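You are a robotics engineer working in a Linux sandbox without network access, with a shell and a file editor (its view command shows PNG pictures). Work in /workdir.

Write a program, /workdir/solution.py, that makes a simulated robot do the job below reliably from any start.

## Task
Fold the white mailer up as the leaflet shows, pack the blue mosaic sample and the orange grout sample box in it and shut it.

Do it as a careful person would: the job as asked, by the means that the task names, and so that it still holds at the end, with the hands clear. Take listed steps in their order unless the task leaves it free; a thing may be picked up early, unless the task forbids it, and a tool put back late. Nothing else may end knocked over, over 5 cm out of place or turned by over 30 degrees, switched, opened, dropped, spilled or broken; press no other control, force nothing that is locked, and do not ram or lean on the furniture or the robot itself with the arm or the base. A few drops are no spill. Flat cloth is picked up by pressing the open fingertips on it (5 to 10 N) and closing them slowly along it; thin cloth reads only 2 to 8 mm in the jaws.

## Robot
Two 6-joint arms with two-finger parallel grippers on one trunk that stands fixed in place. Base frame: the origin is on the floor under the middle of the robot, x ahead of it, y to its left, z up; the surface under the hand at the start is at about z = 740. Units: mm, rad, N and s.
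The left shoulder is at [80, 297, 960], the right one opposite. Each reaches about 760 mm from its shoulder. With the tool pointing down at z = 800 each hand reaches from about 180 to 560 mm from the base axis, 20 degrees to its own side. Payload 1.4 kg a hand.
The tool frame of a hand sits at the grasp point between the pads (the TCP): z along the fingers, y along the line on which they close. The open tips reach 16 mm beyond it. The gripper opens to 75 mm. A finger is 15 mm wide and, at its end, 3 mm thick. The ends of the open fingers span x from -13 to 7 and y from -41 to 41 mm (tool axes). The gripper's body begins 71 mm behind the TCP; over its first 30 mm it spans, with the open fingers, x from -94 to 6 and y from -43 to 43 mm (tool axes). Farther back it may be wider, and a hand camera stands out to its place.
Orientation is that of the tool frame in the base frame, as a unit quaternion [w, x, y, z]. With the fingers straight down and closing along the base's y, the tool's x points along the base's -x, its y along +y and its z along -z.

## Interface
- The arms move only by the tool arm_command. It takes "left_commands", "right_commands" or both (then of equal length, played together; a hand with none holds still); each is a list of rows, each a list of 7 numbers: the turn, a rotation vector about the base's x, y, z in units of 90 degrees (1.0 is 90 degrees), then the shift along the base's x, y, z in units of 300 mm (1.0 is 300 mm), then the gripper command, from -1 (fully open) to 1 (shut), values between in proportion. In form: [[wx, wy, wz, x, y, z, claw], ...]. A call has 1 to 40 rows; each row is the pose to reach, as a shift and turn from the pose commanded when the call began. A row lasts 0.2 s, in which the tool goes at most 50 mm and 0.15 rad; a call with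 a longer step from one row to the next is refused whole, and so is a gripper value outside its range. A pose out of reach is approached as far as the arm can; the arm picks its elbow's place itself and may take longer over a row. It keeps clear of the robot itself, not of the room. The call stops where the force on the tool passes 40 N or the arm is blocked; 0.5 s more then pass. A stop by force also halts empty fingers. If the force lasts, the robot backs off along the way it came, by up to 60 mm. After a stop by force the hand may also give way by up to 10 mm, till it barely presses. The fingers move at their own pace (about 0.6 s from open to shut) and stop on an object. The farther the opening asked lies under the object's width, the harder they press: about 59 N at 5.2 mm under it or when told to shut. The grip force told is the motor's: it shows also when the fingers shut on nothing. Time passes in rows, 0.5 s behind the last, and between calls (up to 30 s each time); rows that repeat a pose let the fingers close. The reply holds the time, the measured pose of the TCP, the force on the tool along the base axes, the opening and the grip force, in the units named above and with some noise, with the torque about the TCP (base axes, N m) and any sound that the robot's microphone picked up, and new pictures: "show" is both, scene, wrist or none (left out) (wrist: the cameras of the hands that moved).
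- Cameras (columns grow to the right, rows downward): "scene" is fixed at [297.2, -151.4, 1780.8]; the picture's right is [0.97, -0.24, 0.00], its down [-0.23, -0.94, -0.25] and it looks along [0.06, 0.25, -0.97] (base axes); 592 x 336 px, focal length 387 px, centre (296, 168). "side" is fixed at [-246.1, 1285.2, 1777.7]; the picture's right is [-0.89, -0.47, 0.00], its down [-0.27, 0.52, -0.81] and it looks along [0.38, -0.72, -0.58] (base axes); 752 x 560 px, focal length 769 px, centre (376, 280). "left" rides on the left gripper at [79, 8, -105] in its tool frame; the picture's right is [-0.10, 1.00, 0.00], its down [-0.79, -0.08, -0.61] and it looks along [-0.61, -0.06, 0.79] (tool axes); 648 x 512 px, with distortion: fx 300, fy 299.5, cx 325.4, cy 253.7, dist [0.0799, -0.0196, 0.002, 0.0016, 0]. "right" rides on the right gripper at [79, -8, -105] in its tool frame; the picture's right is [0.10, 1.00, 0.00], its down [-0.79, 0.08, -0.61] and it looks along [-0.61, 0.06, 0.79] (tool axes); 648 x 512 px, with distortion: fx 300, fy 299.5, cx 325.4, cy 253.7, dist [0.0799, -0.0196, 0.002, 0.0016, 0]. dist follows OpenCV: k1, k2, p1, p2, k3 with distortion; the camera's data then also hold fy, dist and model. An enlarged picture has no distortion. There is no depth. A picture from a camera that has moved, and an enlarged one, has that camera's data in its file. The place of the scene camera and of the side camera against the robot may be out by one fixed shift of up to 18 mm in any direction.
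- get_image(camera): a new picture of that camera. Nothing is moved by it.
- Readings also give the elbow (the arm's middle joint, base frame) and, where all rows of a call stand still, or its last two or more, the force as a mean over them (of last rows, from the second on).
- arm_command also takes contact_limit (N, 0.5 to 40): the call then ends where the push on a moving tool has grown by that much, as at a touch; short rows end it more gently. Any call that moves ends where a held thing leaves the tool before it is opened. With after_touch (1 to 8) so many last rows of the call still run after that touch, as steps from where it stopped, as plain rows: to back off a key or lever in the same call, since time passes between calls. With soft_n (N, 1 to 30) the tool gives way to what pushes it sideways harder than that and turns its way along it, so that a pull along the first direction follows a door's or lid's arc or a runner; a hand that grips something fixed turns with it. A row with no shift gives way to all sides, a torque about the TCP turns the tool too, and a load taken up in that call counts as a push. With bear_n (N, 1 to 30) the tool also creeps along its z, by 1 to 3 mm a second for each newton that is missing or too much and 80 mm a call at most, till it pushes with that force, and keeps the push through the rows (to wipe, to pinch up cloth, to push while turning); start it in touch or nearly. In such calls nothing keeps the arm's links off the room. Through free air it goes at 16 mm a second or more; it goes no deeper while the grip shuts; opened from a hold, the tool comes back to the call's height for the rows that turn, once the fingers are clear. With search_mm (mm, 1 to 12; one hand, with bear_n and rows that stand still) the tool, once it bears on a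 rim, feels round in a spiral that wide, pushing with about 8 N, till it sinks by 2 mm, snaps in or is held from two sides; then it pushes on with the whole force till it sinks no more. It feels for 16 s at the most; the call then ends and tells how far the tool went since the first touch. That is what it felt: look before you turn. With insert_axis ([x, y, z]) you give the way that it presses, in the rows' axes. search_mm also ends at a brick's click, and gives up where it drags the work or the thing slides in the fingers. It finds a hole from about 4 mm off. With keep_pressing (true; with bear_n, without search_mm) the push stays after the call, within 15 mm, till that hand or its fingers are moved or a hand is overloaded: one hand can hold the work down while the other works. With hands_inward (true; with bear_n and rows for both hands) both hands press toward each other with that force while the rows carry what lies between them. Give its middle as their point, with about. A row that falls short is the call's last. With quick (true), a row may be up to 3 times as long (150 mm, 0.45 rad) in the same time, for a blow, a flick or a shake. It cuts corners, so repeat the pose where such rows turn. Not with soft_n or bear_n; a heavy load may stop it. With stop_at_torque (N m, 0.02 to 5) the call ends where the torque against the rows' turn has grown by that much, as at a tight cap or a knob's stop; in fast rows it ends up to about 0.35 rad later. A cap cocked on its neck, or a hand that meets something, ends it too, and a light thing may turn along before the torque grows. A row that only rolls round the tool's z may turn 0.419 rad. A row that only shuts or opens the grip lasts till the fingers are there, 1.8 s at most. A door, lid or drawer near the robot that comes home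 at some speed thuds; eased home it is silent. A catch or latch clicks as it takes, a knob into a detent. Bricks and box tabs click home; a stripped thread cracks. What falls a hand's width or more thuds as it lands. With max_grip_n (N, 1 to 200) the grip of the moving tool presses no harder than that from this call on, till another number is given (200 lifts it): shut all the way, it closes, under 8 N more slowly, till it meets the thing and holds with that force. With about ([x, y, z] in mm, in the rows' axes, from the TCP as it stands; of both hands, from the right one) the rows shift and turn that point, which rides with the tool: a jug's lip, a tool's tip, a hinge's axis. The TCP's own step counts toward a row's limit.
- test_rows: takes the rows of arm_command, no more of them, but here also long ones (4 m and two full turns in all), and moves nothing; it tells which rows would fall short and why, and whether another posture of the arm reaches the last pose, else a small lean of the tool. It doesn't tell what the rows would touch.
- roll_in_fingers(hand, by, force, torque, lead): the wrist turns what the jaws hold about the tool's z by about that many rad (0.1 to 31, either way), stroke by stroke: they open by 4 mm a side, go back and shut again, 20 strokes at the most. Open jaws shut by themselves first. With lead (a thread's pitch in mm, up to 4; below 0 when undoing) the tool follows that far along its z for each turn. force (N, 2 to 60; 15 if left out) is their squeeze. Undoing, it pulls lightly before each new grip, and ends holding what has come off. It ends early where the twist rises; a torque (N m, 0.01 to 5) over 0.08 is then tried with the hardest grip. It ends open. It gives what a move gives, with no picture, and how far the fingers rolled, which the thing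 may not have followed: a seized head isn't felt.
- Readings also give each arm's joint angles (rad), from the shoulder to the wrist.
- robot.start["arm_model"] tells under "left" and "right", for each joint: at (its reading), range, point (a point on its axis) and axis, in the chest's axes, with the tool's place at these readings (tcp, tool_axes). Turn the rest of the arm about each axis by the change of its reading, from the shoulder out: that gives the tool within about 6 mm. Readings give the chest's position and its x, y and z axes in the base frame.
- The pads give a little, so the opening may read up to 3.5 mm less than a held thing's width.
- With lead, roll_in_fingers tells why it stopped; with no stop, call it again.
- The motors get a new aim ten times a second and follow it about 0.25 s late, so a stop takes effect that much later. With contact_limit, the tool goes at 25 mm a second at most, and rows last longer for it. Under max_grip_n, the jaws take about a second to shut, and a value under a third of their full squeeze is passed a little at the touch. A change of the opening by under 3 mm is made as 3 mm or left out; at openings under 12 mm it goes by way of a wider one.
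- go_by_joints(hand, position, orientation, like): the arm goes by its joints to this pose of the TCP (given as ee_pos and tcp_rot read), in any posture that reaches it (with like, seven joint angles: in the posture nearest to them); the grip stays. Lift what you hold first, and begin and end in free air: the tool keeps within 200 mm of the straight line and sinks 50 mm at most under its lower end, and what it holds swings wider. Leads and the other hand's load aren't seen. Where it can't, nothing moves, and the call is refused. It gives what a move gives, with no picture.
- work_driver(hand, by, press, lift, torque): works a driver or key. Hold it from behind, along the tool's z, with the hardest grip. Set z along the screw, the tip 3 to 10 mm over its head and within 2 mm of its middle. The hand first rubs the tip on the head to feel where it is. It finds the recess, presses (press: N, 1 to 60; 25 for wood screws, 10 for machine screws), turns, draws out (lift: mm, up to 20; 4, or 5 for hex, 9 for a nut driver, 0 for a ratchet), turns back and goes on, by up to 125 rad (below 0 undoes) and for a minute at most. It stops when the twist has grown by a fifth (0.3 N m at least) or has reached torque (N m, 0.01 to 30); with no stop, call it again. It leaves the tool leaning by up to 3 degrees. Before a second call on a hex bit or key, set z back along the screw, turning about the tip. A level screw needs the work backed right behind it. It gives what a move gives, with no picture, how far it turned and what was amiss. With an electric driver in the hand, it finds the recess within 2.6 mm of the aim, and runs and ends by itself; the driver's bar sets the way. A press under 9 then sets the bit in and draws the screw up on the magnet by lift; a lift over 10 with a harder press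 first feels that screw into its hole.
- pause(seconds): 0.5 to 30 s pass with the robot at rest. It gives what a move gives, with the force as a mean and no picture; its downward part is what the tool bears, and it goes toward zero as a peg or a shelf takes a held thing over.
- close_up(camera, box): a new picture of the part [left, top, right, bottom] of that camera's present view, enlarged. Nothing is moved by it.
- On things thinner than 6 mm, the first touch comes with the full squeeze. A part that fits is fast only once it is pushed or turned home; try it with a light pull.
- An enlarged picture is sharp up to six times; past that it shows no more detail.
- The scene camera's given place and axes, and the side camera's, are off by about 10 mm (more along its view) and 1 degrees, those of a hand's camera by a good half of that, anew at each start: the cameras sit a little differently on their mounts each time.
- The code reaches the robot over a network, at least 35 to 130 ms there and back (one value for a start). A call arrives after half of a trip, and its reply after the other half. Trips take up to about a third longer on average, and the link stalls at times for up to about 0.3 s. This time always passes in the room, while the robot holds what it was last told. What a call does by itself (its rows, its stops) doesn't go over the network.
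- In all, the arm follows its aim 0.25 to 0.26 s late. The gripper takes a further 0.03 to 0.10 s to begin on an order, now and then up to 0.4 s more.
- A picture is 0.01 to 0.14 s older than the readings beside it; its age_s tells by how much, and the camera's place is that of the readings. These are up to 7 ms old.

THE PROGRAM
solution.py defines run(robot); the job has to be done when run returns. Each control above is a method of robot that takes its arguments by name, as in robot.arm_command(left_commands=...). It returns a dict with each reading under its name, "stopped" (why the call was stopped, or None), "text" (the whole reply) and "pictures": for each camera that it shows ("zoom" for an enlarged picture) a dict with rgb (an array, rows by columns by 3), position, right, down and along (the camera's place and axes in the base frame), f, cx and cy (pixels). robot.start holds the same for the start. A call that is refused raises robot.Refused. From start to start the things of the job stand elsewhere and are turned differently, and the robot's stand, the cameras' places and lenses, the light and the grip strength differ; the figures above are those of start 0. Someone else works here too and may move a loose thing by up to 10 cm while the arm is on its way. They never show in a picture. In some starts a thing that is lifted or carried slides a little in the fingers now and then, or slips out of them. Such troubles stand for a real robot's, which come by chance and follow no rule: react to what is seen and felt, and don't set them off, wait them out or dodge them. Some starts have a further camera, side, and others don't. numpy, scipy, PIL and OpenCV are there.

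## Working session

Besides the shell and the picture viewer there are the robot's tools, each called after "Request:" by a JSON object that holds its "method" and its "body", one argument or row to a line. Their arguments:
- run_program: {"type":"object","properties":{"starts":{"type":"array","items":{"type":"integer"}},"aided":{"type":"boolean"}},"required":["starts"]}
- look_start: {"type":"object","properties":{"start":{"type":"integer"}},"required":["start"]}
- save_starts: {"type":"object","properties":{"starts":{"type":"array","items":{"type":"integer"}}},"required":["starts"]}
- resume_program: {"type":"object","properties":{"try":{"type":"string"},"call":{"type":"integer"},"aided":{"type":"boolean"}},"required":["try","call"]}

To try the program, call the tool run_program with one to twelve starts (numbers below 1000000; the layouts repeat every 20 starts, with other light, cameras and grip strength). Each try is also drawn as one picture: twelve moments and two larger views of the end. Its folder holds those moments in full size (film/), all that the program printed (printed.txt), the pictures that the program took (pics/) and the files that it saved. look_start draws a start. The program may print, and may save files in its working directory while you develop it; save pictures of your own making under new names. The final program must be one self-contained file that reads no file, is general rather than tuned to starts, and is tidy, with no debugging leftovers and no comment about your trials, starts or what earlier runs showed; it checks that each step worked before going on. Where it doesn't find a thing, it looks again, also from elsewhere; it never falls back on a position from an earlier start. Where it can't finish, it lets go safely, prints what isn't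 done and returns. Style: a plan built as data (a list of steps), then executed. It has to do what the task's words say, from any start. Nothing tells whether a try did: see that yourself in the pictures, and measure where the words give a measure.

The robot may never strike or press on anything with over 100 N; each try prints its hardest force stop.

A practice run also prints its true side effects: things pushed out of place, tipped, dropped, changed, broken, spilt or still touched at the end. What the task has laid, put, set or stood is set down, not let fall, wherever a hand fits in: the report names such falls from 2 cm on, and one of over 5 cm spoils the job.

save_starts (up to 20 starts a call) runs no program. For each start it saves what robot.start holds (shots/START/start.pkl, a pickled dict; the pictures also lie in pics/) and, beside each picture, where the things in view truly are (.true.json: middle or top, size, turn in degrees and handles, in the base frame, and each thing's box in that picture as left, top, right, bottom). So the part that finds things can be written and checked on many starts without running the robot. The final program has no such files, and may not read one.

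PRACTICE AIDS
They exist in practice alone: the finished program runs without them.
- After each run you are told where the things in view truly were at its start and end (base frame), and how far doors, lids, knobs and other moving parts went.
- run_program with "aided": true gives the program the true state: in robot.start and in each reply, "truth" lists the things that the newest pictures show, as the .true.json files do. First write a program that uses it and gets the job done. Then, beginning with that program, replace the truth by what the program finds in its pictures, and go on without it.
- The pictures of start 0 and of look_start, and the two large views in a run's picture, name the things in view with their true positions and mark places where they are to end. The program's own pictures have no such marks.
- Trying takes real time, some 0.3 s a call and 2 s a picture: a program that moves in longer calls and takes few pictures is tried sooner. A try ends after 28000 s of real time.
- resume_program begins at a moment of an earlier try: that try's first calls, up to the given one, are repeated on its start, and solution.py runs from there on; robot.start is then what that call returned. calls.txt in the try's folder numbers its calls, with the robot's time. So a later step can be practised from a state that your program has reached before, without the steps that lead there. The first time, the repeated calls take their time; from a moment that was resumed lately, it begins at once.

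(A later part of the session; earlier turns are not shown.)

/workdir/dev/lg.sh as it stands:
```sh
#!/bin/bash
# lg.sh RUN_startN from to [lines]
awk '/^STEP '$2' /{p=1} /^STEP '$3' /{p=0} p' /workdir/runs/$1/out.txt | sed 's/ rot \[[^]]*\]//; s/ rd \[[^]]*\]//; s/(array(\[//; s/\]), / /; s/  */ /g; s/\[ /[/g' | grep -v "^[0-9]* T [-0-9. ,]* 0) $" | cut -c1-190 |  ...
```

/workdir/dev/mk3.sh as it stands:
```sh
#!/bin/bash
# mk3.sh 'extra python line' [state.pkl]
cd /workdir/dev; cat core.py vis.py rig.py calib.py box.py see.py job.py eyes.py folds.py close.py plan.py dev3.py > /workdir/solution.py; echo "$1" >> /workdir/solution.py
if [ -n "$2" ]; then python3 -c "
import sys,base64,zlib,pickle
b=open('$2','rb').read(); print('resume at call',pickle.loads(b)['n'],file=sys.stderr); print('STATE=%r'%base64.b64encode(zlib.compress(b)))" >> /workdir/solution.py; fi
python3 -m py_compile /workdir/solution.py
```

```bash
cd /workdir/dev; ./lg.sh 083_start58 11 12 200 | cut -c1-220; sed -n 1,110p box.py
```

```text
STEP 11 fold and lock the left side call 241
 choose left 16 ('reach', (-8, -29, 1))
248 T under 1.1, -3.8, -1. 9) LO=2.2 RO=2.3 RT=6.2
266 clamp 200 l tip [-4.3 100.3 24.4] err [3.7 -1.2 3.4] F [-1. 1. 1.2] gap 8.8 grip 55.3
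267 T 2. , -1.9, -1.1 0) LBE=90.0 LFE=90.0 LI=111.2 LO=90.4 LT=68.9 RO=0.4 RT=1.2
TEXT 269 ['stopped in row 3 (left hand): the held thing left the tool; the commanded pose is now the measured one']
275 over l tip [14.7 95.2 24.7] err [-7.3 -2.7 -4.8] F [5.3 1. -1.7] gap 15.3 grip 2.4
276 palm l tip [20.5 94.5 21.2] err [-1.5 -0.7 0.7] F [4.5 0.4 -7.3] gap 15.3 grip 2.4
277 T 7. , -4. , -3.1 0) LI=101.1 LT=72.2
278 press 1 l tip [20.7 95.1 21.3] err [0.2 0.6 1.1] F [1.4 0.3 -1.7] gap 15.3 grip 3.0
280 clamp 6 l tip [20.6 96.1 21.3] err [0.1 1.6 1.1] F [2.5 0.2 -3.8] gap 12.5 grip 5.9
281 T 6. , -4. , -3.1 0) LI=107.0 LT=69.2
282 clamp 20 l tip [20.9 97.5 21.4] err [0.4 3. 1.2] F [4.2 -0.8 -6.8] gap 9.1 grip 19.8
283 T 6. , -4. , -3.1 0) LI=109.9
284 press 10 l tip [21.1 96.8 21.4] err [0.2 -0.6 1. ] F [5.7 0. -12.1] gap 9.0 grip 20.0
286 press 15 l tip [21.3 97.3 21.4] err [0.2 0.5 1. ] F [7.2 0. -16.1] gap 9.0 grip 19.5
288 press 20 l tip [21.5 96.6 21.6] err [0.2 -0.6 1.2] F [7.1 0. -17.6] gap 9.0 grip 19.6
TEXT 290 ['stopped in row 1 (left hand): the force on the tool passed its limit at 48 N (the readings are from after the stop); the commanded pose is now the mea']
297 over l tip [18.3 95.7 28.3] err [-3.7 0.6 -1.2] F [3.4 -0.4 -3.9] gap 16.0 grip 0.9
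298 palm l tip [18.4 95.8 19.1] err [-3.6 0.1 -1.4] F [5.1 0.2 -7.5] gap 15.9 grip 0.1
299 T 8. , -3. , -2.1 0) LT=69.7
300 press 1 l tip [19.6 95.9 21.1] err [1.2 0. 3. ] F [3. 0.4 -4.4] gap 16.0 grip 0.0
302 clamp 6 l tip [19. 98.3 20. ] err [0.7 2.5 1.9] F [4.6 0.4 -7.2] gap 8.8 grip 38.7
303 T 8. , -3. , -2.1 0) LT=71.7
304 press 10 l tip [19.4 98.1 20.3] err [0.3 -0.2 1.3] F [3.3 -0. -8.5] gap 8.7 grip 38.1
306 press 15 l tip [20.4 98.3 21.2] err [1. 0.2 1.9] F [6.5 0. -14.9] gap 8.7 grip 37.6
308 press 20 l tip [20.4 97.5 20.8] err [-0. -0.8 0.6] F [5. -0.2 -14.8] gap 8.7 grip 37.1
310 press 19 l tip [20. 95.6 20.5] err [-0.3 -1.9 0.7] F [4.8 0.1 -12.7] gap 15.6 grip 0.1
311 T 8. , -3. , -2.1 0) LT=69.8
312 press 23 l tip [21.7 95.3 22.6] err [1.7 -0.4 3.1] F [7.4 -0. -19.2] gap 15.7 grip 0.7
314 press 26 l tip [19.9 95.7 20.2] err [-1.9 0.4 -1.5] F [4.4 -0.4 -16. ] gap 15.9 grip 0.7
316 press 29 l tip [19.6 96.3 18.9] err [-0.3 0.6 -0.3] F [6.6 -0.1 -20.5] gap 15.7 grip 0.2
318 press 1 l tip [20.8 97.2 21.1] err [1.2 0.9 3.2] F [5. 0.5 -7.6] gap 15.5 grip 0.0
323 over l tip [20.4 95. 28.8] err [-1.6 -1.4 -0.7] F [3. -0. -3.1] gap 15.7 grip 0.1
324 palm l tip [16.9 96.3 19.1] err [-5.1 1.4 -1.4] F [4.9 -0. -7.8] gap 15.7 grip 0.4
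326 press 1 l tip [17.9 95.6 20.1] err [-0.1 -0.7 2. ] F [2.9 0.2 -4.2] gap 15.6 grip 0.1
328 clamp 6 l tip [19. 97.4 20.6] err [1. 1.1 2.6] F [5.1 0.6 -8. ] gap 10.5 grip 6.9
330 clamp 20 l tip [18.9 98.4 20.6] err [0.9 2.1 2.6] F [5.1 -0.2 -8. ] gap 8.8 grip 21.3
332 press 10 l tip [18.8 98.5 20.3] err [-0.2 0.1 0.6] F [1.4 -0.2 -6. ] gap 8.8 grip 21.5
334 press 15 l tip [19.6 98.1 21.1] err [0.8 -0.3 1.9] F [6.4 0.1 -14.7] gap 8.8 grip 21.4
336 press 20 l tip [20.2 97.4 21.4] err [0.6 -0.7 1.3] F [3.9 -0.2 -13.6] gap 8.8 grip 21.4
338 press 19 l tip [19.3 94.7 20.4] err [-0.9 -2.7 -0.1] F [3.6 0.1 -11.6] gap 15.9 grip 0.4
340 press 23 l tip [20.9 95.2 21.9] err [1.6 0.5 2.5] F [6.8 -0.2 -18. ] gap 15.9 grip 0.6
342 press 26 l tip [19.3 96.4 20.4] err [-1.6 1.1 -0.5] F [4.8 -0.1 -16.2] gap 15.9 grip 0.3
344 press 29 l tip [19.2 95.3 19.5] err [-0.1 -1. 0.2] F [6.8 -0.1 -20.4] gap 15.9 grip 0.1
346 press 1 l tip [19.3 97.4 20.2] err [0.1 2.1 1.6] F [4.5 0. -6.6] gap 15.9 grip 0.0
351 over l tip [18.2 95. 27.9] err [-3.8 -0.6 -1.6] F [3.6 -0.5 -3.9] gap 15.9 grip 0.1
352 palm l tip [17.8 96.1 19.4] err [-4.2 1.1 -1.1] F [5.3 0.1 -8.6] gap 15.9 grip 0.3
354 press 1 l tip [18.2 95.9 20.4] err [0.2 -0.1 2.1] F [2.7 0.3 -4.1] gap 15.9 grip 0.1
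356 clamp 6 l tip [18.8 97.9 20.6] err [0.8 1.9 2.2] F [5.1 0.3 -8.5] gap 10.7 grip 3.6
358 clamp 20 l tip [19.7 98.5 21.1] err [1.7 2.5 2.7] F [4.7 0.1 -8. ] gap 9.0 grip 20.1
360 press 10 l tip [19.9 98.5 20.8] err [0.2 -0.1 0.7] F [1.3 -0.1 -6.4] gap 8.8 grip 19.8
362 press 15 l tip [20. 98. 21.] err [0.1 -0.5 1.2] F [4.2 -0.2 -12. ] gap 8.8 grip 19.2
364 press 20 l tip [20.3 96. 21.2] err [0.3 -2. 1.2] F [3.5 0. -13. ] gap 8.8 grip 19.8
366 press 19 l tip [19.4 96.8 20.2] err [-0.9 0.9 -0. ] F [3.5 -0.4 -11.7] gap 16.0 grip 0.5
367 T 9. , -3. , -2.1 0) LT=69.7
368 press 23 l tip [20.3 95.1 21.2] err [0.8 -1.8 2. ] F [7.7 -0. -18.8] gap 15.9 grip 0.0
370 press 26 l tip [19.5 96.9 20.1] err [-0.7 1.8 -0.1] F [4.9 -0.4 -16.1] gap 16.1 grip 0.3
372 press 29 l tip [18.9 95.5 18.8] err [-0.6 -1.4 -0.3] F [7.8 -0.3 -20.7] gap 16.0 grip 0.7
374 press 1 l tip [19.7 97.4 20.9] err [0.8 1.9 3.1] F [3.2 -0.1 -5. ] gap 16.0 grip 0.6
fold and lock the left side: the left tabs do not click
380 t=493 look 1 128/176 [414.2 223.7 -2.6] err [0.6 -1. 0. ] dbt 2.0 
383 t=500 look 2 247/327 [411.3 226.7 -2.2] err [-2.3 2. 0.5] dbt 1.0 LO=92(?)~4 LT=2(?)~0 LI=2(108)~9
385 t=500 look 2 262/306 [411.4 226.6 -1.9] err [-2.3 1.9 0.8] dbt 1.1 LFE=93(90) LO=50(?)~1 LT=55(?)~0 LI=62(65)~3
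 choose left 23 ('front', (-8, -29, 1))
390 T under 4.5, -2.1, -0.6 0) LBE=93.5 LO=55.4 LT=51.2
TEXT 393 ['stopped in row 2 (left hand): the held thing left the tool; the commanded pose is now the measured one']
TEXT 401 ['stopped in row 1 (left hand): the force on the tool passed its limit at 45 N (the readings are from after the stop); the commanded pose is now the mea']
fold and lock the left side: stopped in row 1 (left hand): the force on the tool passed its limit at 45 N (the readings are from after the stop); the commanded pose is now the measured one
409 t=543 look 1 153/175 [426.3 215.5 -4.1] err [-0.3 -0.1 0.5] dbt 2.0 LFE=93(89) LI=62(65)
412 t=548 look 2 286/349 [426.1 215.9 -3.9] err [-0.4 0.4 0.8] dbt 1.0 LO=51(?)~0 LT=55(?)~0 LI=57(65)~1
414 t=548 look 2 209/246 [425.9 215.9 -3.7] err [-0.6 0.4 -0. ] dbt 1.0 LO=51(?)~1 LT=55(?)~0 LI=56(65)~1
 choose left 26 ('front', (-8, -29, 1))
421 T under 0.3, -0.3, -1.1 1) LI=67.0 LO=52.2
TEXT 425 ['stopped in row 1 (left hand): the held thing left the tool; the commanded pose is now the measured one']
TEXT 434 ['stopped in row 1 (left hand): the force on the tool passed its limit at 42 N (the readings are from after the stop); the commanded pose is now the mea']
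fold and lock the left side: stopped in row 1 (left hand): the force on the tool passed its limit at 42 N (the readings are from after the stop); the commanded pose is now the measured one
442 t=586 look 1 173/198 [436.9 208. -7.6] err [-0.5 0.6 0.1] dbt 2.0 LI=56(65)
445 t=591 look 2 299/399 [436.7 208.6 -7.6] err [-0.7 1.2 0.1] dbt 1.0 LO=49(?)~0 LT=55(?)~0 LI=50(65)~1
447 t=591 look 2 226/302 [436.6 208.7 -7.6] err [-0.8 1.3 0.1] dbt 1.1 LO=49(?)~1 LT=55(?)~0 LI=50(65)~1
 choose left 24 ('front', (-8, -29, 1))
454 T under 1.3, 0.3, -0.1 1) LI=67.4 LT=39.3
TEXT 463 ['stopped in row 1 (left hand): the force on the tool passed its limit at 43 N (the readings are from after the stop); the commanded pose is now the mea']
fold and lock the left side: stopped in row 1 (left hand): the force on the tool passed its limit at 43 N (the readings are from after the stop); the commanded pose is now the measured one
FAILED 11
473 T end 16.2, -3. , -1.4 0) LI=64.8 LT=34.6
END 11 t=630 cpu 53


# ---------------------------------------------------------------- the mailer as hinged panels

def mailer_panels():
    """name: (parent, a point of its crease, the way from the crease to its far edge, outline on the flat blank)."""
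    def band(a, b, half):
        return [(a, -half), (b, -half), (b, half), (a, half)]

    panels = {"floor": (None, (0, 0), (1, 0), band(-64, 64, 103)),
              "front": ("floor", (-64, 0), (-1, 0), band(-126.7, -64, 100)),
              "back": ("floor", (64, 0), (1, 0), band(64, 127, 100)),
              "lid": ("back", (127, 0), (1, 0), band(127, 251, 92)),
              "flap": ("lid", (251, 0), (1, 0), [(251, -87.5), (296, -87.5), (309.5, -73), (309.5, 73), (296, 87.5), (251, 87.5)])}
    ear = [(67.3, 100), (125, 100), (122.5, 135), (110.2, 159.5), (67.3, 159.5)]
    wing = [(129.5, 92), (245, 92), (227.5, 146), (183, 146), (165.8, 136.3), (147.5, 122.6), (135.2, 109.5)]
    for side, s in (("left", 1), ("right", -1)):
        for name, parent, crease, outline in (
                ("front ear", "front", 100, [(-x, y) for x, y in ear]), ("back ear", "back", 100, ear), ("wing", "lid", 92, wing),
                ("outer", "floor", 103, [(-65.5, 103), (65.5, 103), (65.5, 166), (-65.5, 166)]),
                ("top", side + " outer", 166, [(-62, 166), (62, 166), (62, 173), (-62, 173)]),
                ("inner", side + " top", 173, [(-61.5, 173), (61.5, 173), (58.2, 233.6), (-58.2, 233.6)])):
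            panels[side + " " + name] = (parent, (0, s * crease), (0, s), [(x, s * y) for x, y in outline])
    return panels


PANELS = mailer_panels()
CARD = 3.0
UP, DOWN = vec(0, 0, 1), vec(0, 0, -1)


def folded(angles):
    """Each panel's turn and shift from the flat blank, in the mailer's frame."""
    frames = {"floor": (np.eye(3), np.zeros(3))}
    for name, (parent, point, way, _) in PANELS.items():
        if parent:
            R0, t0 = frames[parent]
            R, p = rot(cross(vec(*way, 0), UP) * math.radians(angles.get(name, 0))), vec(*point, 1.5)
            frames[name] = R0 @ R, t0 + R0 @ (p - R @ p)
    return frames


def half_planes(outline):
    P = np.array(outline, float)
    N = (np.roll(P, -1, 0) - P)[:, ::-1] * [1, -1]
    N *= np.sign(((P - P.mean(0)) * N).sum(1))[:, None] / np.linalg.norm(N, axis=1)[:, None]
    return N, (N * P).sum(1)


BORDERS = {name: half_planes(panel[3]) for name, panel in PANELS.items()}


def panel_distance(name, frame_, points):
    Q = (points - frame_[1]) @ frame_[0]
    N, d = BORDERS[name]
    beside, above = (Q[:, :2] @ N.T - d).max(1), np.abs(Q[:, 2] - 1.5) - 1.5
    return np.hypot(np.maximum(beside, 0), np.maximum(above, 0)) + np.minimum(np.maximum(beside, above), 0)


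# ---------------------------------------------------------------- the robot as balls

def beads(a, b, radius, count):
    return np.column_stack([np.linspace(a, b, count), np.full(count, radius)])


def finger_balls():
    balls = []
    for depth in (1.5, 4, 7, 10, 14, 18, 23, 28, 34, 41, 49, 58, 68):
        r = np.interp(depth, (0, 16, 36, 56, 66), (3, 6, 12, 22, 27)) / 2
        back = np.interp(depth, (0, 16, 36, 51, 66), (-6, -20, -41, -58, -96))
        balls.append(beads((back + r, r, -depth), (6 - r, r, -depth), r, math.ceil((6 - back) / r / 1.7)))
    return np.vstack(balls)


FINGER = finger_balls()
PALM = np.vstack([beads((-82, y, -96), (-6, y, -96), 14, 5) for y in (-30, -10, 10, 30)]
                 + [beads((-44, 0, -125), (-44, 0, -200), 29, 5), beads((0, 0, -134), (65, 0, -134), 7, 6)])


def fingers(gap):
    finger = FINGER + [0, gap / 2, 0, 0]
    return np.vstack([finger, finger * [1, -1, 1, 1]])


def arm_balls(side, q, gap):
    """Balls (x, y, z, radius) that fill the hand and the arm; the two fingers come first."""
    tip, R, P, A = chain(side, q)
    tool = np.vstack([fingers(gap), PALM, [85, 8 if side == "left" else -8, -134, 22]])
    tool[:, :3] = tip + tool[:, :3] @ R.T
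    return np.vstack([tool, beads(P[4] - 20 * A[4], P[4] + 65 * A[4], 30, 5),
                      beads(P[3], 0.6 * P[3] + 0.4 * P[4] + 40 * A[4], 32, 3), beads(P[3], P[2], 32, 9)])


def block_distance(points, low, high):
    d = np.maximum(vec(*low) - points, points - vec(*high))
    return np.linalg.norm(np.maximum(d, 0), axis=1) + np.minimum(d.max(1), 0)


def trunk_room(balls, wrist=15):
    return block_distance(balls[:, :3], (-100, -450, 795), (160, 450, 860)) - balls[:, 3] - np.where(balls[:, 3] < 30, 15, wrist)


def off_trunk(side, q, jaws, wrist):
    """The aim that is eased, as by a push from the trunk, so far that the robot accepts it."""
    for _ in range(30):
        balls = arm_balls(side, q, jaws)
        room = trunk_room(balls, wrist)
        k = np.argmin(room)
        if room[k] > 1:
            break
```

```bash
cd /workdir/dev; ./mk3.sh 'UNTIL=4; TRACE=(3,); CHUNK=1; ATTEMPTS=1' ../runs/083_start47/state_02.pkl; sed -n 110,171p box.py; cat palm.py; python3 palm.py 077 082 083 | cut -c1-200
```

```text
            break
        way = unit(vec(10, 0, 0) + np.maximum(balls[k, :3] - (160, 450, 860), 0))
        slope = np.array([(arm_balls(side, q + e, jaws)[k, :3] - balls[k, :3]) @ way for e in 1e-3 * np.eye(6)]) / 1e-3
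        q = q + min(1.5 - room[k], 10) * slope / STIFFNESS / (slope @ (slope / STIFFNESS))
    return q


class Mailer:
    """Where the mailer lies (x, y, heading), how far each crease is folded, and how far its left side is tilted up."""

    def __init__(self, place, angles=(), tilt=0.0):
        self.place, self.angles, self.tilt = np.array(place, float), {**dict.fromkeys(PANELS, 0.0), **dict(angles)}, tilt

    def but(self, angles=(), **changes):
        return Mailer(**{**vars(self), **changes, "angles": {**self.angles, **dict(angles)}})

    def way(self, *v):
        return rz(self.place[2]) @ vec(*v)

    def at(self, *p):
        return vec(*self.place[:2], TABLE) + self.way(*p)

    def locate(self, point):
        return (point - self.at(0, 0, 0)) @ rz(self.place[2])

    def axes(self, x, y, spin):
        """Tool axes: the wrist leans x degrees toward the lid and y to the left; the camera is turned by spin from the lid's side."""
        return rz(self.place[2]) @ ry(x) @ rx(-y) @ frame(DOWN, (cosd(spin), sind(spin), 0))

    def frames(self):
        B, T, edge = rz(self.place[2]), rx(self.tilt), vec(0, -103 * np.sign(self.tilt), 1.5)
        return {name: (B @ T @ R, self.at(*(edge + T @ (t - edge)))) for name, (R, t) in folded(self.angles).items()}


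class Crease:
    """Places and tool axes round a panel's crease; angles count from the panel lying flat."""

    def __init__(self, mailer, name):
        parent, point, way, outline = PANELS[name]
        R, t = mailer.frames()[parent]
        self.width = ((np.array(outline) - point) @ way).max()
        self.stiffness = np.ptp(np.array(outline) @ np.abs(way[::-1])) * 0.0218
        self.origin, self.out, self.up = R @ vec(*point, 1.5) + t, R @ vec(*way, 0), R[:, 2]
        self.along = R @ vec(abs(way[1]), abs(way[0]), 0)

    def ray(self, angle):
        return self.out * cosd(angle) + self.up * sind(angle)

    def at(self, along, radius, angle=0, above=0):
        return self.origin + along * self.along + radius * self.ray(angle) + above * self.ray(angle + 90)

    def axes(self, roll, lean, flip):
        """Jaws across the crease: square to a panel at the angle roll, leaning along the crease."""
        y, z = flip * self.ray(roll), -cosd(lean) * self.ray(roll + 90) - sind(lean) * self.along
        return np.column_stack([cross(y, z), y, z])

    def locate(self, point):
        d = point - self.origin
        return d @ self.along, d @ self.out, d @ self.up

    def angle_of(self, way):
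        return (math.degrees(math.atan2(way @ self.up, way @ self.out)) + 90) % 360 - 90
import re,glob,sys
num=lambda s:[float(x) for x in re.findall(r'-?\d+\.?\d*',s)]
for step in (11,17):
  for f in sorted(sum((glob.glob('/workdir/runs/%s*/out.txt'%r) for r in sys.argv[1:]),[])):
    t=open(f).read(); m=re.search(r'STEP %d .*?(STEP %d |\Z)'%(step,step+1),t,re.S)
    if not m: continue
    L=m[0].split('\n'); row=[]; tip=None; seq=[]
    for i,l in enumerate(L):
        if re.match(r'\d+ +(palm|press|clamp|over)',l):
            w=l.split(); tag=w[1]+(w[2] if w[2].isdigit() else ''); tip=num(l[l.index('tip'):l.index('err')]); F=num(l[l.index(' F '):l.index(' rd')])
            seq.append(tag.replace('press','p').replace('clamp','c'))
            if tag=='palm' and not row: row=[tip,F,len(seq)]
            if tag=='over' and not row: over=num(l[l.index('err'):l.index('rot')])
        elif row and len(row)==3 and ' T ' in l and 'array' in l: row.append(num(l[l.index('array'):l.index(')')]))
        elif 'click' in l and 'TEXT' in l: seq.append('K'*l.count('click'))
        elif 'TEXT' in l: seq.append('!'+('F' if 'force' in l else 'B' if 'blocked' in l else 'h' if 'held' in l else 's'))
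    if len(row)<4: continue
    tip,F,_,d=row; s=1 if step==11 else -1; X=tip[0]-d[0]+s*97*d[2]/57.3
    tops=re.findall(r'[LR]T=([\d.]+)',m[0])
    print(step,f[14:25],'relX %.0f'%X,'tipX %.0f z %.0f'%(tip[0],tip[2]),'shift',d,'top',tops[-1],' '.join(seq[:16]))
11 077_start22 relX 12 tipX 19 z 20 shift [6.4, 1.8, -0.3] top 90.5 c200 !h over palm p1 c6 c20 p10 p15 p20 KK p19 p23 p1
11 077_start26 relX 16 tipX 17 z 19 shift [-0.2, -0.1, -0.9] top 90.8 c200 over palm p1 c6 p10 p15 p20 KK p19 p23 p1
11 077_start30 relX 12 tipX 16 z 18 shift [3.2, -2.3, -0.8] top 90.5 c200 over palm p1 c6 p10 KK p15 p20 p19 p23 p1
11 082_start42 relX 16 tipX 18 z 19 shift [1.4, -1.9, -0.3] top 89.0 !h c200 over palm p1 c6 p10 p15 p20 KK p19 p23 p1
11 082_start46 relX 12 tipX 16 z 18 shift [1.2, -1.8, -1.6] top 90.4 c200 over KK palm p19 p23 p1
11 082_start50 relX 18 tipX 27 z 24 shift [5.5, -3.6, -1.8] top 89.9 c200 over palm p1 c6 p10 KK p15 p20 p19 p23 p1
11 082_start57 relX 17 tipX 26 z 24 shift [5.3, -3.1, -1.7] top 80.3 c200 !h over palm p1 c6 KK p10 p15 p20 p19 p23 p1
11 083_start40 relX 11 tipX 16 z 18 shift [1.7, -3.1, -1.7] top 90.4 c200 over palm p1 c6 p10 p15 p20 KK p19 p23 p1
11 083_start45 relX 12 tipX 14 z 16 shift [1.3, -1.8, -0.8] top 90.2 c200 over KK palm p19 p23 p1
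11 083_start49 relX 6 tipX 17 z 19 shift [6.0, -3.8, -3.0] top 90.2 c200 over palm p1 c6 c20 c200 p10 p15 p20 KK p19 p23 p1
11 083_start51 relX 14 tipX 17 z 19 shift [1.7, -1.9, -0.7] top 90.2 c200 over palm p1 c6 p10 p15 p20 KK p19 p23 p1
11 083_start52 relX 15 tipX 19 z 19 shift [1.6, -2.4, -1.2] top 90.6 c200 over palm p1 c6 p10 p15 p20 KK p19 p23 p1
11 083_start53 relX 12 tipX 18 z 20 shift [2.9, -6.0, -2.1] top 90.6 c200 over palm p1 c6 KK p10 p15 p20 p19 p23 p1
11 083_start54 relX 10 tipX 18 z 21 shift [5.3, -2.9, -1.8] top 90.1 c200 over palm p1 c6 KK p10 p15 p20 p19 p23 p1
11 083_start55 relX 11 tipX 15 z 18 shift [2.4, -1.7, -1.1] top 89.5 c200 over palm p1 c6 p10 p15 p20 KK p19 p23 p1
11 083_start56 relX 13 tipX 15 z 18 shift [-0.3, -2.4, -1.1] top 89.8 c200 over palm p1 c6 p10 KK p15 p20 p19 p23 p1
11 083_start58 relX 8 tipX 20 z 21 shift [7.0, -4.0, -3.1] top 34.6 c200 !h over palm p1 c6 c20 p10 p15 p20 !F over palm p1 c6 p10
11 083_start77 relX 8 tipX 14 z 18 shift [2.8, -4.4, -1.7] top 90.1 c200 over palm p1 c6 p10 KK p15 p20 p19 p23 p1
17 077_start26 relX 17 tipX 19 z 19 shift [0.5, 4.5, 1.1] top 90.7 c200 over palm p1 c6 p10 p15 p20 KK p19 p23 p1
17 077_start30 relX 18 tipX 20 z 19 shift [0.7, 2.9, 0.6] top 90.6 c200 over palm p1 c6 p10 KK p15 p20 p19 p23 p1
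17 082_start42 relX 18 tipX 20 z 19 shift [0.8, 4.7, 0.7] top 89.5 c200 over palm p1 c6 p10 KK p15 p20 p19 p23 p1
17 082_start46 relX 14 tipX 17 z 17 shift [1.7, 5.3, 0.8] top 89.9 c200 over KK palm p19 p23 p1
17 082_start50 relX 17 tipX 20 z 19 shift [1.1, 4.1, 1.2] top 91.1 c200 over palm p1 c6 p10 p15 p20 KK p19 p23 p1
17 082_start57 relX 16 tipX 18 z 18 shift [0.6, 4.8, 0.8] top 91.8 c200 over palm p1 KK c6 p10 p15 p20 p19 p23 p1
17 083_start40 relX 18 tipX 17 z 19 shift [-0.3, 2.8, -0.1] top 90.3 c200 over palm p1 c6 c20 p10 p15 p20 KK p19 p23 p1
17 083_start45 relX 19 tipX 19 z 18 shift [-1.0, 4.1, 0.8] top 88.9 c200 over KK palm p19 p23 p1
17 083_start49 relX 19 tipX 18 z 18 shift [-1.5, 3.8, 0.5] top 90.2 c200 over KK palm p19 p23 p1
17 083_start51 relX 13 tipX 18 z 22 shift [2.0, 5.2, 2.0] top 88.7 c200 !h over palm p1 c6 c20 p10 p15 p20 KK p19 p23 p1
17 083_start52 relX 16 tipX 19 z 17 shift [2.3, 4.6, 0.7] top 90.1 c200 KK over palm p19 p23 p1
17 083_start53 relX 21 tipX 20 z 20 shift [-1.0, 3.9, 0.2] top 89.6 !h c200 over palm p1 c6 p10 p15 p20 KK p19 p23 p1
17 083_start54 relX 18 tipX 19 z 19 shift [0.1, 6.2, 0.3] top 90.2 c200 over palm p1 c6 p10 p15 KK p20 p19 p23 p1
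17 083_start55 relX 21 tipX 19 z 20 shift [-1.1, 4.5, -0.5] top 91.1 c200 over palm p1 c6 p10 p15 p20 KK p19 p23 p1
17 083_start56 relX 19 tipX 25 z 28 shift [2.4, 4.6, 1.6] top 94.9 c200 over palm p1 c6 c20 p10 p15 p20 KK p19 p23 p1
17 083_start77 relX 18 tipX 18 z 18 shift [0.5, 3.4, -0.1] top 90.5 c200 over KK palm p19 !B over palm !B over palm p19 p23 p1resume at call 68
```

Request:
{"method": "resume_program", "body": {
  "try": "083_start47",
  "call": 68,
  "aided": true
}}

```text
start 47: the program ran to its end; ended at 158 s after 61 calls; force stops 1, the hardest at 43 N; side effects: none; picture: runs/085_start47/film.png
truly, at the start (base frame, mm): white mailer middle [251.0, 242.0, 741.0], turned -83.0 degrees; blue mosaic sample middle [348.0, -136.0, 760.0], turned -85.0 degrees; white mailer inside top [255.0, 242.0, 743.0], turned -83.0 degrees; orange grout sample box middle [438.0, -131.0, 761.0], turned -90.0 degrees; white mailer back wall middle [346.0, 253.0, 741.0], turned to -0.0 degrees (shut 90.0, open 0.0); white mailer left back ear middle [329.0, 380.0, 741.0], turned to 0.0 degrees (shut 90.0, open 0.0); blue work shorts middle [414.0, -318.0, 772.0], its own corners (two of the hem, then the upper outer ends) [[454.0, -270.0, 741.0], [344.0, -290.0, 741.0], [327.0, -267.0, 766.0], [457.0, -227.0, 745.0]], the middle of its top edge [329.0, -310.0, 785.0], 20% lying open; white mailer lid middle [439.0, 264.0, 741.0], turned to -0.0 degrees (shut 90.0, open 0.0); white mailer left lid wing middle [427.0, 379.0, 741.0], turned to 0.0 degrees (shut 90.0, open 0.0); white mailer left outer wall middle [235.0, 376.0, 741.0], turned to 0.0 degrees (shut 90.0, open 0.0); white mailer left wall top middle [231.0, 410.0, 741.0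], turned to 0.0 degrees (shut 90.0, open 0.0); white mailer right back ear middle [359.0, 125.0, 741.0], turned to 0.0 degrees (shut 90.0, open 0.0); white mailer left inner wall middle [227.0, 444.0, 741.0], turned to 0.0 degrees (shut 90.0, open 0.0); white mailer right lid wing middle [454.0, 149.0, 741.0], turned to 0.0 degrees (shut 90.0, open 0.0); white mailer tuck flap middle [529.0, 274.0, 741.0], turned to -0.0 degrees (shut 90.0, open 0.0); white mailer front wall middle [156.0, 231.0, 741.0], turned to 0.0 degrees (shut 90.0, open 0.0)
truly, at the end (base frame, mm): white mailer middle [241.0, 241.0, 741.0], turned -86.0 degrees; blue mosaic sample middle [348.0, -136.0, 760.0], turned -85.0 degrees; white mailer inside top [245.0, 242.0, 743.0], turned -86.0 degrees; orange grout sample box middle [438.0, -131.0, 761.0], turned -90.0 degrees; white mailer left inner wall middle [225.0, 445.0, 742.0], turned to 0.1 degrees (shut 90.0, open 0.0); white mailer left wall top middle [228.0, 411.0, 742.0], turned to 0.5 degrees (shut 90.0, open 0.0); white mailer left outer wall middle [230.0, 376.0, 741.0], turned to -0.0 degrees (shut 90.0, open 0.0); white mailer left back ear middle [325.0, 375.0, 750.0], turned to 16.3 degrees (shut 90.0, open 0.0); white mailer left front ear middle [137.0, 363.0, 742.0], turned to 0.1 degrees (shut 90.0, open 0.0); white mailer left lid wing middle [422.0, 371.0, 742.0], turned to 0.1 degrees (shut 90.0, open 0.0); blue work shorts middle [414.0, -318.0, 772.0], its own corners (two of the hem, then the upper outer ends) [[454.0, -270.0, 741.0], [344.0, -290.0, 741.0], [327.0, -267.0, 766.0], [457.0, -227.0, 745.0]], the middle of its top edge [329.0, -310.0, 785.0], 20% lying open; white mailer back wall middle [336.0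, 248.0, 741.0], turned to -0.0 degrees (shut 90.0, open 0.0)
truly, parts that move: white mailer back wall turns from 90 (shut) to 0 (open) degrees: -0 at the start, -0 to 13.5 on the way, -0 at the end; white mailer left back ear turns from 90 (shut) to 0 (open) degrees: 0 at the start, 0 to 38.3 on the way, 16.3 at the end; white mailer lid turns from 90 (shut) to 0 (open) degrees: -0 at the start, -0.1 to 0.3 on the way, 0.3 at the end; white mailer left lid wing turns from 90 (shut) to 0 (open) degrees: 0 at the start, 0 to 0.1 on the way, 0.1 at the end; white mailer left outer wall turns from 90 (shut) to 0 (open) degrees: 0 at the start, -0.6 to 0 on the way, -0 at the end; white mailer left wall top turns from 90 (shut) to 0 (open) degrees: 0 at the start, 0 to 0.5 on the way, 0.5 at the end; white mailer right back ear turns from 90 (shut) to 0 (open) degrees: 0 at the start, 0 to 0 on the way, 0 at the end; white mailer left inner wall turns from 90 (shut) to 0 (open) degrees: 0 at the start, 0 to 0.1 on the way, 0.1 at the end
```

```bash
cd /workdir/dev; sed -n '/STEP 3/,$p' ../runs/085_start47/out.txt | cut -c1-230 | tail -42
```

```text
STEP 3 raise the back wall call 95
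   choose left 20 ('reach', (10, 1))
96    trace lag [8, -8, 3, -1, -10, 7] l tip [ 96.5 125.6  57.1] err [ 0.8 -0.9  0.7] rot [ 0.1 -0.6 -0.2] F [ 0.  -0.1 -0.6] rd [ 3.1  0.3 -1.1] gap 69.8 grip 0.0
99 t=128 look 3 413/462 [240.1 244.2   7.3] err [-0.5  0.   0.1] dbt 0.9 
100    trace lag [4, 5, 8, 1, -9, 10] l tip [ 96.2 123.4   8.4] err [ 0.2 -3.6 -2.1] rot [0.  0.  0.3] F [-0.1 -0.1 -3.1] rd [-1.8  0.9  1.5] gap 69.8 grip 0.1
101    trace lag [11, -13, -9, 8, -7, 10] l tip [ 97.  124.5  10.4] err [ 1.  -2.5 -0.1] rot [-0.2 -0.1 -0.4] F [-0.2 -0.1  2.4] rd [ 0.3 -1.3 -1.8] gap 69.8 grip 0.0
102    trace lag [9, -13, -9, 8, 4, 9] l tip [ 96.  127.6  10.4] err [-0.   0.6 -0.1] rot [-0.  -0.   0.1] F [-0.2  0.3  2.8] rd [ 0.3 -0.2 -1.5] gap 69.8 grip 0.0
103    trace lag [-2, 13, 0, 5, 2, 2] l tip [100.4 127.1   9.4] err [4.4 0.1 0.4] rot [ 0.3 -0.9 -0.1] F [-0.2  0.1 -2.1] rd [-2.7  1.1  2.3] gap 69.8 grip 0.1
104    trace lag [7, 4, 9, 10, -7, 7] l tip [ 94.2 125.5   5.2] err [-1.8 -1.5 -2.3] rot [-0.2  0.4 -0.1] F [-0.5  0.  -2.7] rd [0.5 0.3 2.2] gap 69.8 grip 0.1
105    trace lag [6, -16, 2, -9, 6, 3] l tip [ 95.8 126.7   6. ] err [-0.2 -0.3 -0. ] rot [ 0.1  0.  -0. ] F [0.2 0.5 0.9] rd [ 1.8 -0.3 -1.7] gap 69.8 grip 0.0
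106    trace lag [9, 14, 4, 1, -10, 10] l tip [ 99.5 126.1   5.1] err [ 3.5 -0.9  0.6] rot [ 0.2 -0.7 -0.2] F [-0.   0.1 -4.5] rd [ 1.6 -0.6  1.5] gap 69.8 grip 0.0
107    trace lag [9, 18, 12, 7, -12, 10] l tip [ 98.  126.4   5. ] err [ 2.  -0.6  2. ] rot [ 0.2 -0.4 -0.1] F [-0.4  0.1 -6. ] rd [-0.7 -1.   3.5] gap 69.8 grip 0.0
108    trace lag [7, 16, -7, 10, -10, 7] l tip [ 97.  126.7   5. ] err [ 0.5 -0.3 -0. ] rot [ 0.1 -0.2 -0.1] F [-0.4 -0.1 -2.2] rd [-2.  -0.5  0.6] gap 55.1 grip 47.3
108    edge grip l tip [ 97.  126.7   5. ] err [ 0.5 -0.3 -0. ] rot [ 0.1 -0.2 -0.1] F [-0.4 -0.1 -2.2] rd [-2.  -0.5  0.6] gap 55.1 grip 47.3
109    trace lag [10, -10, 10, -4, -18, 12] l tip [ 97.5 126.6   7.2] err [ 0.8 -0.4 -0. ] rot [ 0.4 -0.3 -0.1] F [ 0.3 -0.3 -1.8] rd [ 2.  -0.2  0.8] gap 55.1 grip 46.7
110    T  (array([ 0.4,  1. , -1.1]), 0) B=3.8
111    trace lag [9, -5, -1, -1, -15, 12] l tip [ 93.1 125.9   9. ] err [-3.1 -1.1 -0.5] rot [ 0.2 -0.   0.1] F [ 0.2 -0.3 -0.4] rd [ 3.2 -0.3  1.2] gap 55.1 grip 47.1
112    T  (array([-2.5, -0. , -1.1]), 0) B=7.6
113    trace lag [6, -13, 12, -16, -11, 7] l tip [ 92.  125.8  10.8] err [-3.6 -1.2 -0.9] rot [-0.2  0.7 -0. ] F [ 0.8 -0.1 -1.2] rd [ 2.9 -0.6  1.5] gap 55.1 grip 46.9
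114    T  (array([-3.5, -0. , -1.1]), 0) B=10.9
115    trace lag [-1, -7, 7, -39, -17, 11] l tip [ 90.5 125.3  11.8] err [-12.2  -0.2  -2.1] rot [-0.1  2.3  0.5] F [ 2.1 -0.4 -2.5] rd [1.9 0.7 1. ] gap 55.1 grip 47.2
116    T  (array([-3.5, -1. , -1.1]), 0) B=13.5
117    trace lag [-10, 25, -10, -137, -37, 21] l tip [ 96.  121.5   9.8] err [-37.2   2.1  -6.3] rot [0.3 8.1 1.5] F [  7.7  -0.7 -12.2] rd [-8.6  1.3 13.7] gap 55.1 grip 46.5
118    T  (array([-0.5, -1. , -2.1]), 0) B=11.5
119    trace lag [-17, 43, -17, -229, -62, 38] l tip [100.  120.1   8.6] err [-63.5   6.8  -9.5] rot [ 1.  13.6  3.3] F [ 12.5  -1.3 -19.7] rd [-11.6   2.   21. ] gap 55.1 grip 46.9
120    T  (array([ 2.5, -0. , -3.1]), 0) 
121    trace lag [-17, 49, -23, -251, -72, 43] l tip [ 99.4 119.8   7.8] err [-71.5   8.1 -10.7] rot [ 1.4 15.1  3.7] F [ 13.5  -1.6 -21.3] rd [-12.3   2.2  25.4] gap 55.1 grip 47.3
122    T  (array([ 2.5, -0. , -3.1]), 0) 
TEXT 123 ['stopped in row 4 (left hand): the force on the tool passed its limit at 43 N (the readings are from after the stop); the commanded pose is now the mea']
raise the back wall: stopped in row 4 (left hand): the force on the tool passed its limit at 43 N (the readings are from after the stop); the commanded pose is now the measured one
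FAILED 3
126    trace lag [0, 0, 6, 13, 0, 0] l tip [ 96.4 122.6   9.5] err [5.  0.9 1.5] rot [ 0.2 -0.9  0. ] F [-0.5  0.  -0.7] rd [ 1.8  0.6 -0.1] gap 68.8 grip 0.0
127    trace lag [-2, -6, -13, 5, -4, 0] l tip [ 87.9 130.4  79.6] err [-0.4  1.4  2. ] rot [-0.3 -0.4  0.1] F [-0.5 -0.4  3.3] rd [-0.1 -0.6 -1.8] gap 69.1 grip 0.0
128    trace lag [-2, -9, -14, 10, 8, -12] l tip [ 23.9 278.5 329. ] err [-2.5  1.7  1.3] rot [ 0.4 -0.2  0.3] F [-1.  -0.8  2.9] rd [ 0.7 -0.2 -1.5] gap 69.1 grip 0.0
129    T end (array([-9.5, -1. , -3.1]), 0) B=-0.0
END 3 t=158 cpu 2
```

```bash
cd /workdir/dev; cat /tmp/ed.py; ls ../runs/083_start58/pics | sed -n 60,110p | tr '\n' ' '; for r in 083_start40 083_start51 083_start55 083_start49; do echo $r; ./lg.sh $r 11 12 200 | grep -E 'press|click| T |palm|clamp' | cut -c1-150; done
```

```text
def sub(f,a,b,n=1):
    s=open(f).read(); assert s.count(a)>=1,(f,a); s=s.replace(a,b) if n==0 else s.replace(a,b,n); open(f,'w').write(s)
def between(f,a,b,new):
    s=open(f).read(); i=s.index(a); j=s.index(b,i+1) if b else len(s); open(f,'w').write(s[:i]+new+s[j:])
052_left.png 054_zoom.json 054_zoom.png 055_left.json 055_left.png 058_zoom.json 058_zoom.png 059_left.json 059_left.png 061_zoom.json 061_zoom.png 062_left.json 062_left.png 065_zoom.json 065_zoom.png 066_left.json 066_left.png 068_zoom.json 068_zoom.png 069_zoom.json 069_zoom.png 070_zoom.json 070_zoom.png 073_right.json 073_right.png 074_zoom.json 074_zoom.png 077_right.json 077_right.png 078_zoom.json 078_zoom.png 082_zoom.json 082_zoom.png 083_left.json 083_left.png 110_zoom.json 110_zoom.png 111_left.json 111_left.png 113_zoom.json 113_zoom.png 114_left.json 114_left.png 134_zoom.json 134_zoom.png 144_zoom.json 144_zoom.png 153_zoom.json 153_zoom.png 155_zoom.json 155_zoom.png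 083_start40
262 T under -2.2, -3.4, -1.3 9) RO=2.3 RT=6.5
280 clamp 200 l tip [-6.1 98.8 21.5] err [1.9 -2.7 0.5] F [-0.6 1.2 -0.3] gap 9.0 grip 59.3
281 T 1.7, -3.1, -1.7 0) LFE=90.0 LI=109.3 LO=90.4 LT=70.8 RO=0.6 RT=1.2
286 palm l tip [15.8 97.9 17.9] err [-6.2 -1.8 -2.6] F [3.9 -0.2 -5.9] gap 15.2 grip 0.3
288 press 1 l tip [17.2 99.2 19.4] err [-0.8 1.3 2.5] F [4. -0.2 -5.1] gap 15.2 grip 0.7
290 clamp 6 l tip [18.4 96.7 19.5] err [0.4 -1.2 2.6] F [5.7 0.1 -7.8] gap 8.6 grip 33.5
291 T 1.7, -3.1, -1.7 0) LI=105.7 LT=74.5
292 press 10 l tip [18.8 97.5 19.5] err [0.4 0.8 0.9] F [1.8 -0.3 -6.6] gap 8.6 grip 33.0
294 press 15 l tip [19. 98.7 19.3] err [0.2 1.2 0.8] F [6.8 -0.3 -14.3] gap 8.6 grip 32.9
296 press 20 l tip [19.3 98.2 19.3] err [0.3 -0.5 1. ] F [7.4 0. -17.1] gap 8.6 grip 33.1
TEXT 298 ['heard: click, click']
298 press 19 l tip [18.1 94.4 16.3] err [-1.2 -3.8 -2. ] F [3.7 0.4 -10.5] gap 15.6 grip 0.1
299 T 1.7, -3.1, -1.7 0) B=87.5 LI=91.8 LT=87.5
300 press 23 l tip [20.1 95.2 17.4] err [1.9 0.8 0.9] F [3.9 -0.3 -14.5] gap 15.8 grip 0.3
301 T 1.7, -3.1, -1.7 0) LI=90.0 LT=90.4
302 press 1 l tip [18.3 96.5 17.2] err [-1.8 1.3 0.7] F [5.5 -0.1 -7.6] gap 15.6 grip 0.0
083_start51
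263 T under 0.9, -4.7, -0.5 8) LO=3.7 RO=2.2 RT=3.9
281 clamp 200 l tip [-5.5 99.2 21.4] err [2.5 -2.3 0.4] F [-3.4 1.2 6.2] gap 8.9 grip 53.8
282 T 1.7, -1.9, -0.7 0) LFE=90.0 LI=110.4 LO=90.4 LT=69.7 RO=0.4 RT=1.2
287 palm l tip [17.2 99.1 19.1] err [-4.8 -1.1 -1.4] F [4.3 0. -6.2] gap 15.1 grip 1.1
289 press 1 l tip [17.5 100.2 19.7] err [-0.5 1.1 1.6] F [2.5 0. -2.3] gap 15.1 grip 0.7
291 clamp 6 l tip [18.7 99. 19.7] err [0.7 -0.1 1.5] F [1.5 -0. -1.7] gap 8.9 grip 29.9
292 T 1.7, -1.9, -0.7 0) LI=102.3 LT=78.0
293 press 10 l tip [19.5 98.1 20. ] err [0.8 -0.9 1.4] F [3.5 0.1 -9.1] gap 8.9 grip 30.2
295 press 15 l tip [19.6 97.8 19.2] err [0.1 -0.2 0.2] F [5.7 0.1 -13.9] gap 8.9 grip 30.3
297 press 20 l tip [19.9 97.4 19.6] err [0.4 -0.4 1.3] F [8.4 0.1 -18.2] gap 8.9 grip 30.1
TEXT 299 ['heard: click, click']
299 press 19 l tip [19.2 95.2 17.1] err [-0.8 -2.2 -1.4] F [4.9 0.2 -13.3] gap 15.7 grip 0.1
300 T 1.7, -1.9, -0.7 0) B=87.2 LI=89.7 LT=90.2
301 press 23 l tip [19.6 94.8 16.8] err [0.4 -0.4 0.3] F [4.6 -0.1 -15. ] gap 15.9 grip 0.1
303 press 1 l tip [21. 95.4 19.1] err [1.3 0.6 2.6] F [1.9 0.1 -1.8] gap 15.9 grip 0.0
083_start55
247 T under -2.8, -1.6, 0.1 9) LO=2.9 RO=2.3 RT=6.4
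265 clamp 200 l tip [-5.5 99.1 23.2] err [2.5 -2.4 2.2] F [1.9 2. -4.2] gap 9.0 grip 50.5
266 T 2.4, -1.7, -1.1 0) LBE=90.0 LFE=90.0 LI=109.9 LO=90.4 LT=70.2 RO=0.6 RT=1.2
271 palm l tip [14.9 95.8 17.7] err [-7.1 -0. -2.8] F [5.3 0.2 -7.3] gap 15.1 grip 0.1
273 press 1 l tip [16.2 95.5 19.5] err [-1.8 -0.3 2.8] F [4.9 0.2 -6.3] gap 15.0 grip 0.0
275 clamp 6 l tip [18.5 97.3 19.2] err [0.5 1.5 2.5] F [5.8 0.1 -7.3] gap 8.7 grip 34.2
276 T 2.4, -2.7, -1.1 0) LI=104.4 LT=75.9
277 press 10 l tip [18.8 98.1 19.6] err [0.3 0.8 1.4] F [2. -0.4 -6.7] gap 8.7 grip 34.7
279 press 15 l tip [19.5 98.3 20. ] err [0.7 0.2 1.4] F [5.5 -0.3 -13.4] gap 8.7 grip 34.5
281 press 20 l tip [19.4 97.2 19.5] err [-0.1 -1.1 0.5] F [5.4 -0.1 -15.5] gap 8.7 grip 34.2
TEXT 283 ['heard: click, click']
283 press 19 l tip [17.5 94.9 17.2] err [-1.9 -2.3 -1.3] F [4.2 0.1 -11.6] gap 15.6 grip 0.0
284 T 2.4, -2.7, -1.1 0) B=87.8 LI=96.9 LT=82.4
285 press 23 l tip [18.6 94.4 18. ] err [0.6 -0.5 1.5] F [6.2 -0.1 -16.6] gap 15.8 grip 0.3
286 T 2.4, -2.7, -1.1 0) LI=91.0 LT=89.5
287 press 1 l tip [21.3 96.6 18.1] err [2.6 2.3 1.1] F [-0.5 -0.1 0.9] gap 15.6 grip 0.1
083_start49
238 T under 2.4, -3.7, -0.9 9) RO=2.3 RT=6.0
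256 clamp 200 l tip [-5.6 98. 23.5] err [2.4 -3.5 2.5] F [2. 2. -5.5] gap 9.0 grip 52.0
257 T 3. , -2.8, -1. 0) LBE=90.0 LI=111.5 LO=90.4 LT=68.5 RO=0.4 RT=1.2
262 palm l tip [17.3 93.5 18.8] err [-4.7 -1.4 -1.7] F [5.9 0.3 -8.3] gap 15.8 grip 4.3
263 T 6. , -3.8, -3. 0) LI=101.0 LT=72.2
264 press 1 l tip [18.4 93. 20.5] err [0.4 -0.5 2.7] F [4.4 0.2 -5. ] gap 15.5 grip 4.0
266 clamp 6 l tip [18.4 93. 20.4] err [0.4 -0.5 2.6] F [5. 0.2 -5.6] gap 15.1 grip 5.0
268 clamp 20 l tip [18.8 94. 20.8] err [0.8 0.6 3. ] F [5.6 0.5 -6.4] gap 13.3 grip 16.1
269 T 6. , -3.8, -3. 0) LI=105.5
270 clamp 200 l tip [18.7 95.8 20.7] err [0.7 2.3 2.9] F [7.4 -0.3 -8.4] gap 8.6 grip 52.1
271 T 6. , -3.8, -2. 0) LI=108.7 LT=71.5
272 press 10 l tip [19.4 97.5 21.3] err [0.7 1.7 1.6] F [1.6 -0.3 -6.7] gap 8.6 grip 51.4
274 press 15 l tip [20. 97.1 21.3] err [0.6 -0.3 0.9] F [2.6 -0. -10.3] gap 8.6 grip 51.7
276 press 20 l tip [18.9 97.1 20.1] err [-1.1 0. -0.2] F [5.4 -0.1 -15.7] gap 8.6 grip 52.5
TEXT 278 ['heard: click, click']
278 press 19 l tip [18.4 95.6 17.3] err [-0.5 -1.5 -1.8] F [3.6 0.5 -11.5] gap 15.5 grip 0.0
279 T 6. , -3.8, -2. 0) LI=89.1 LT=90.2
280 press 23 l tip [19.5 96.1 17.9] err [1.1 0.5 1.4] F [6. -0.1 -16.7] gap 15.5 grip 0.0
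282 press 1 l tip [19.9 94.7 19.2] err [0.4 -1.4 2.2] F [1.6 0.1 -2.5] gap 15.5 grip 0.0
```

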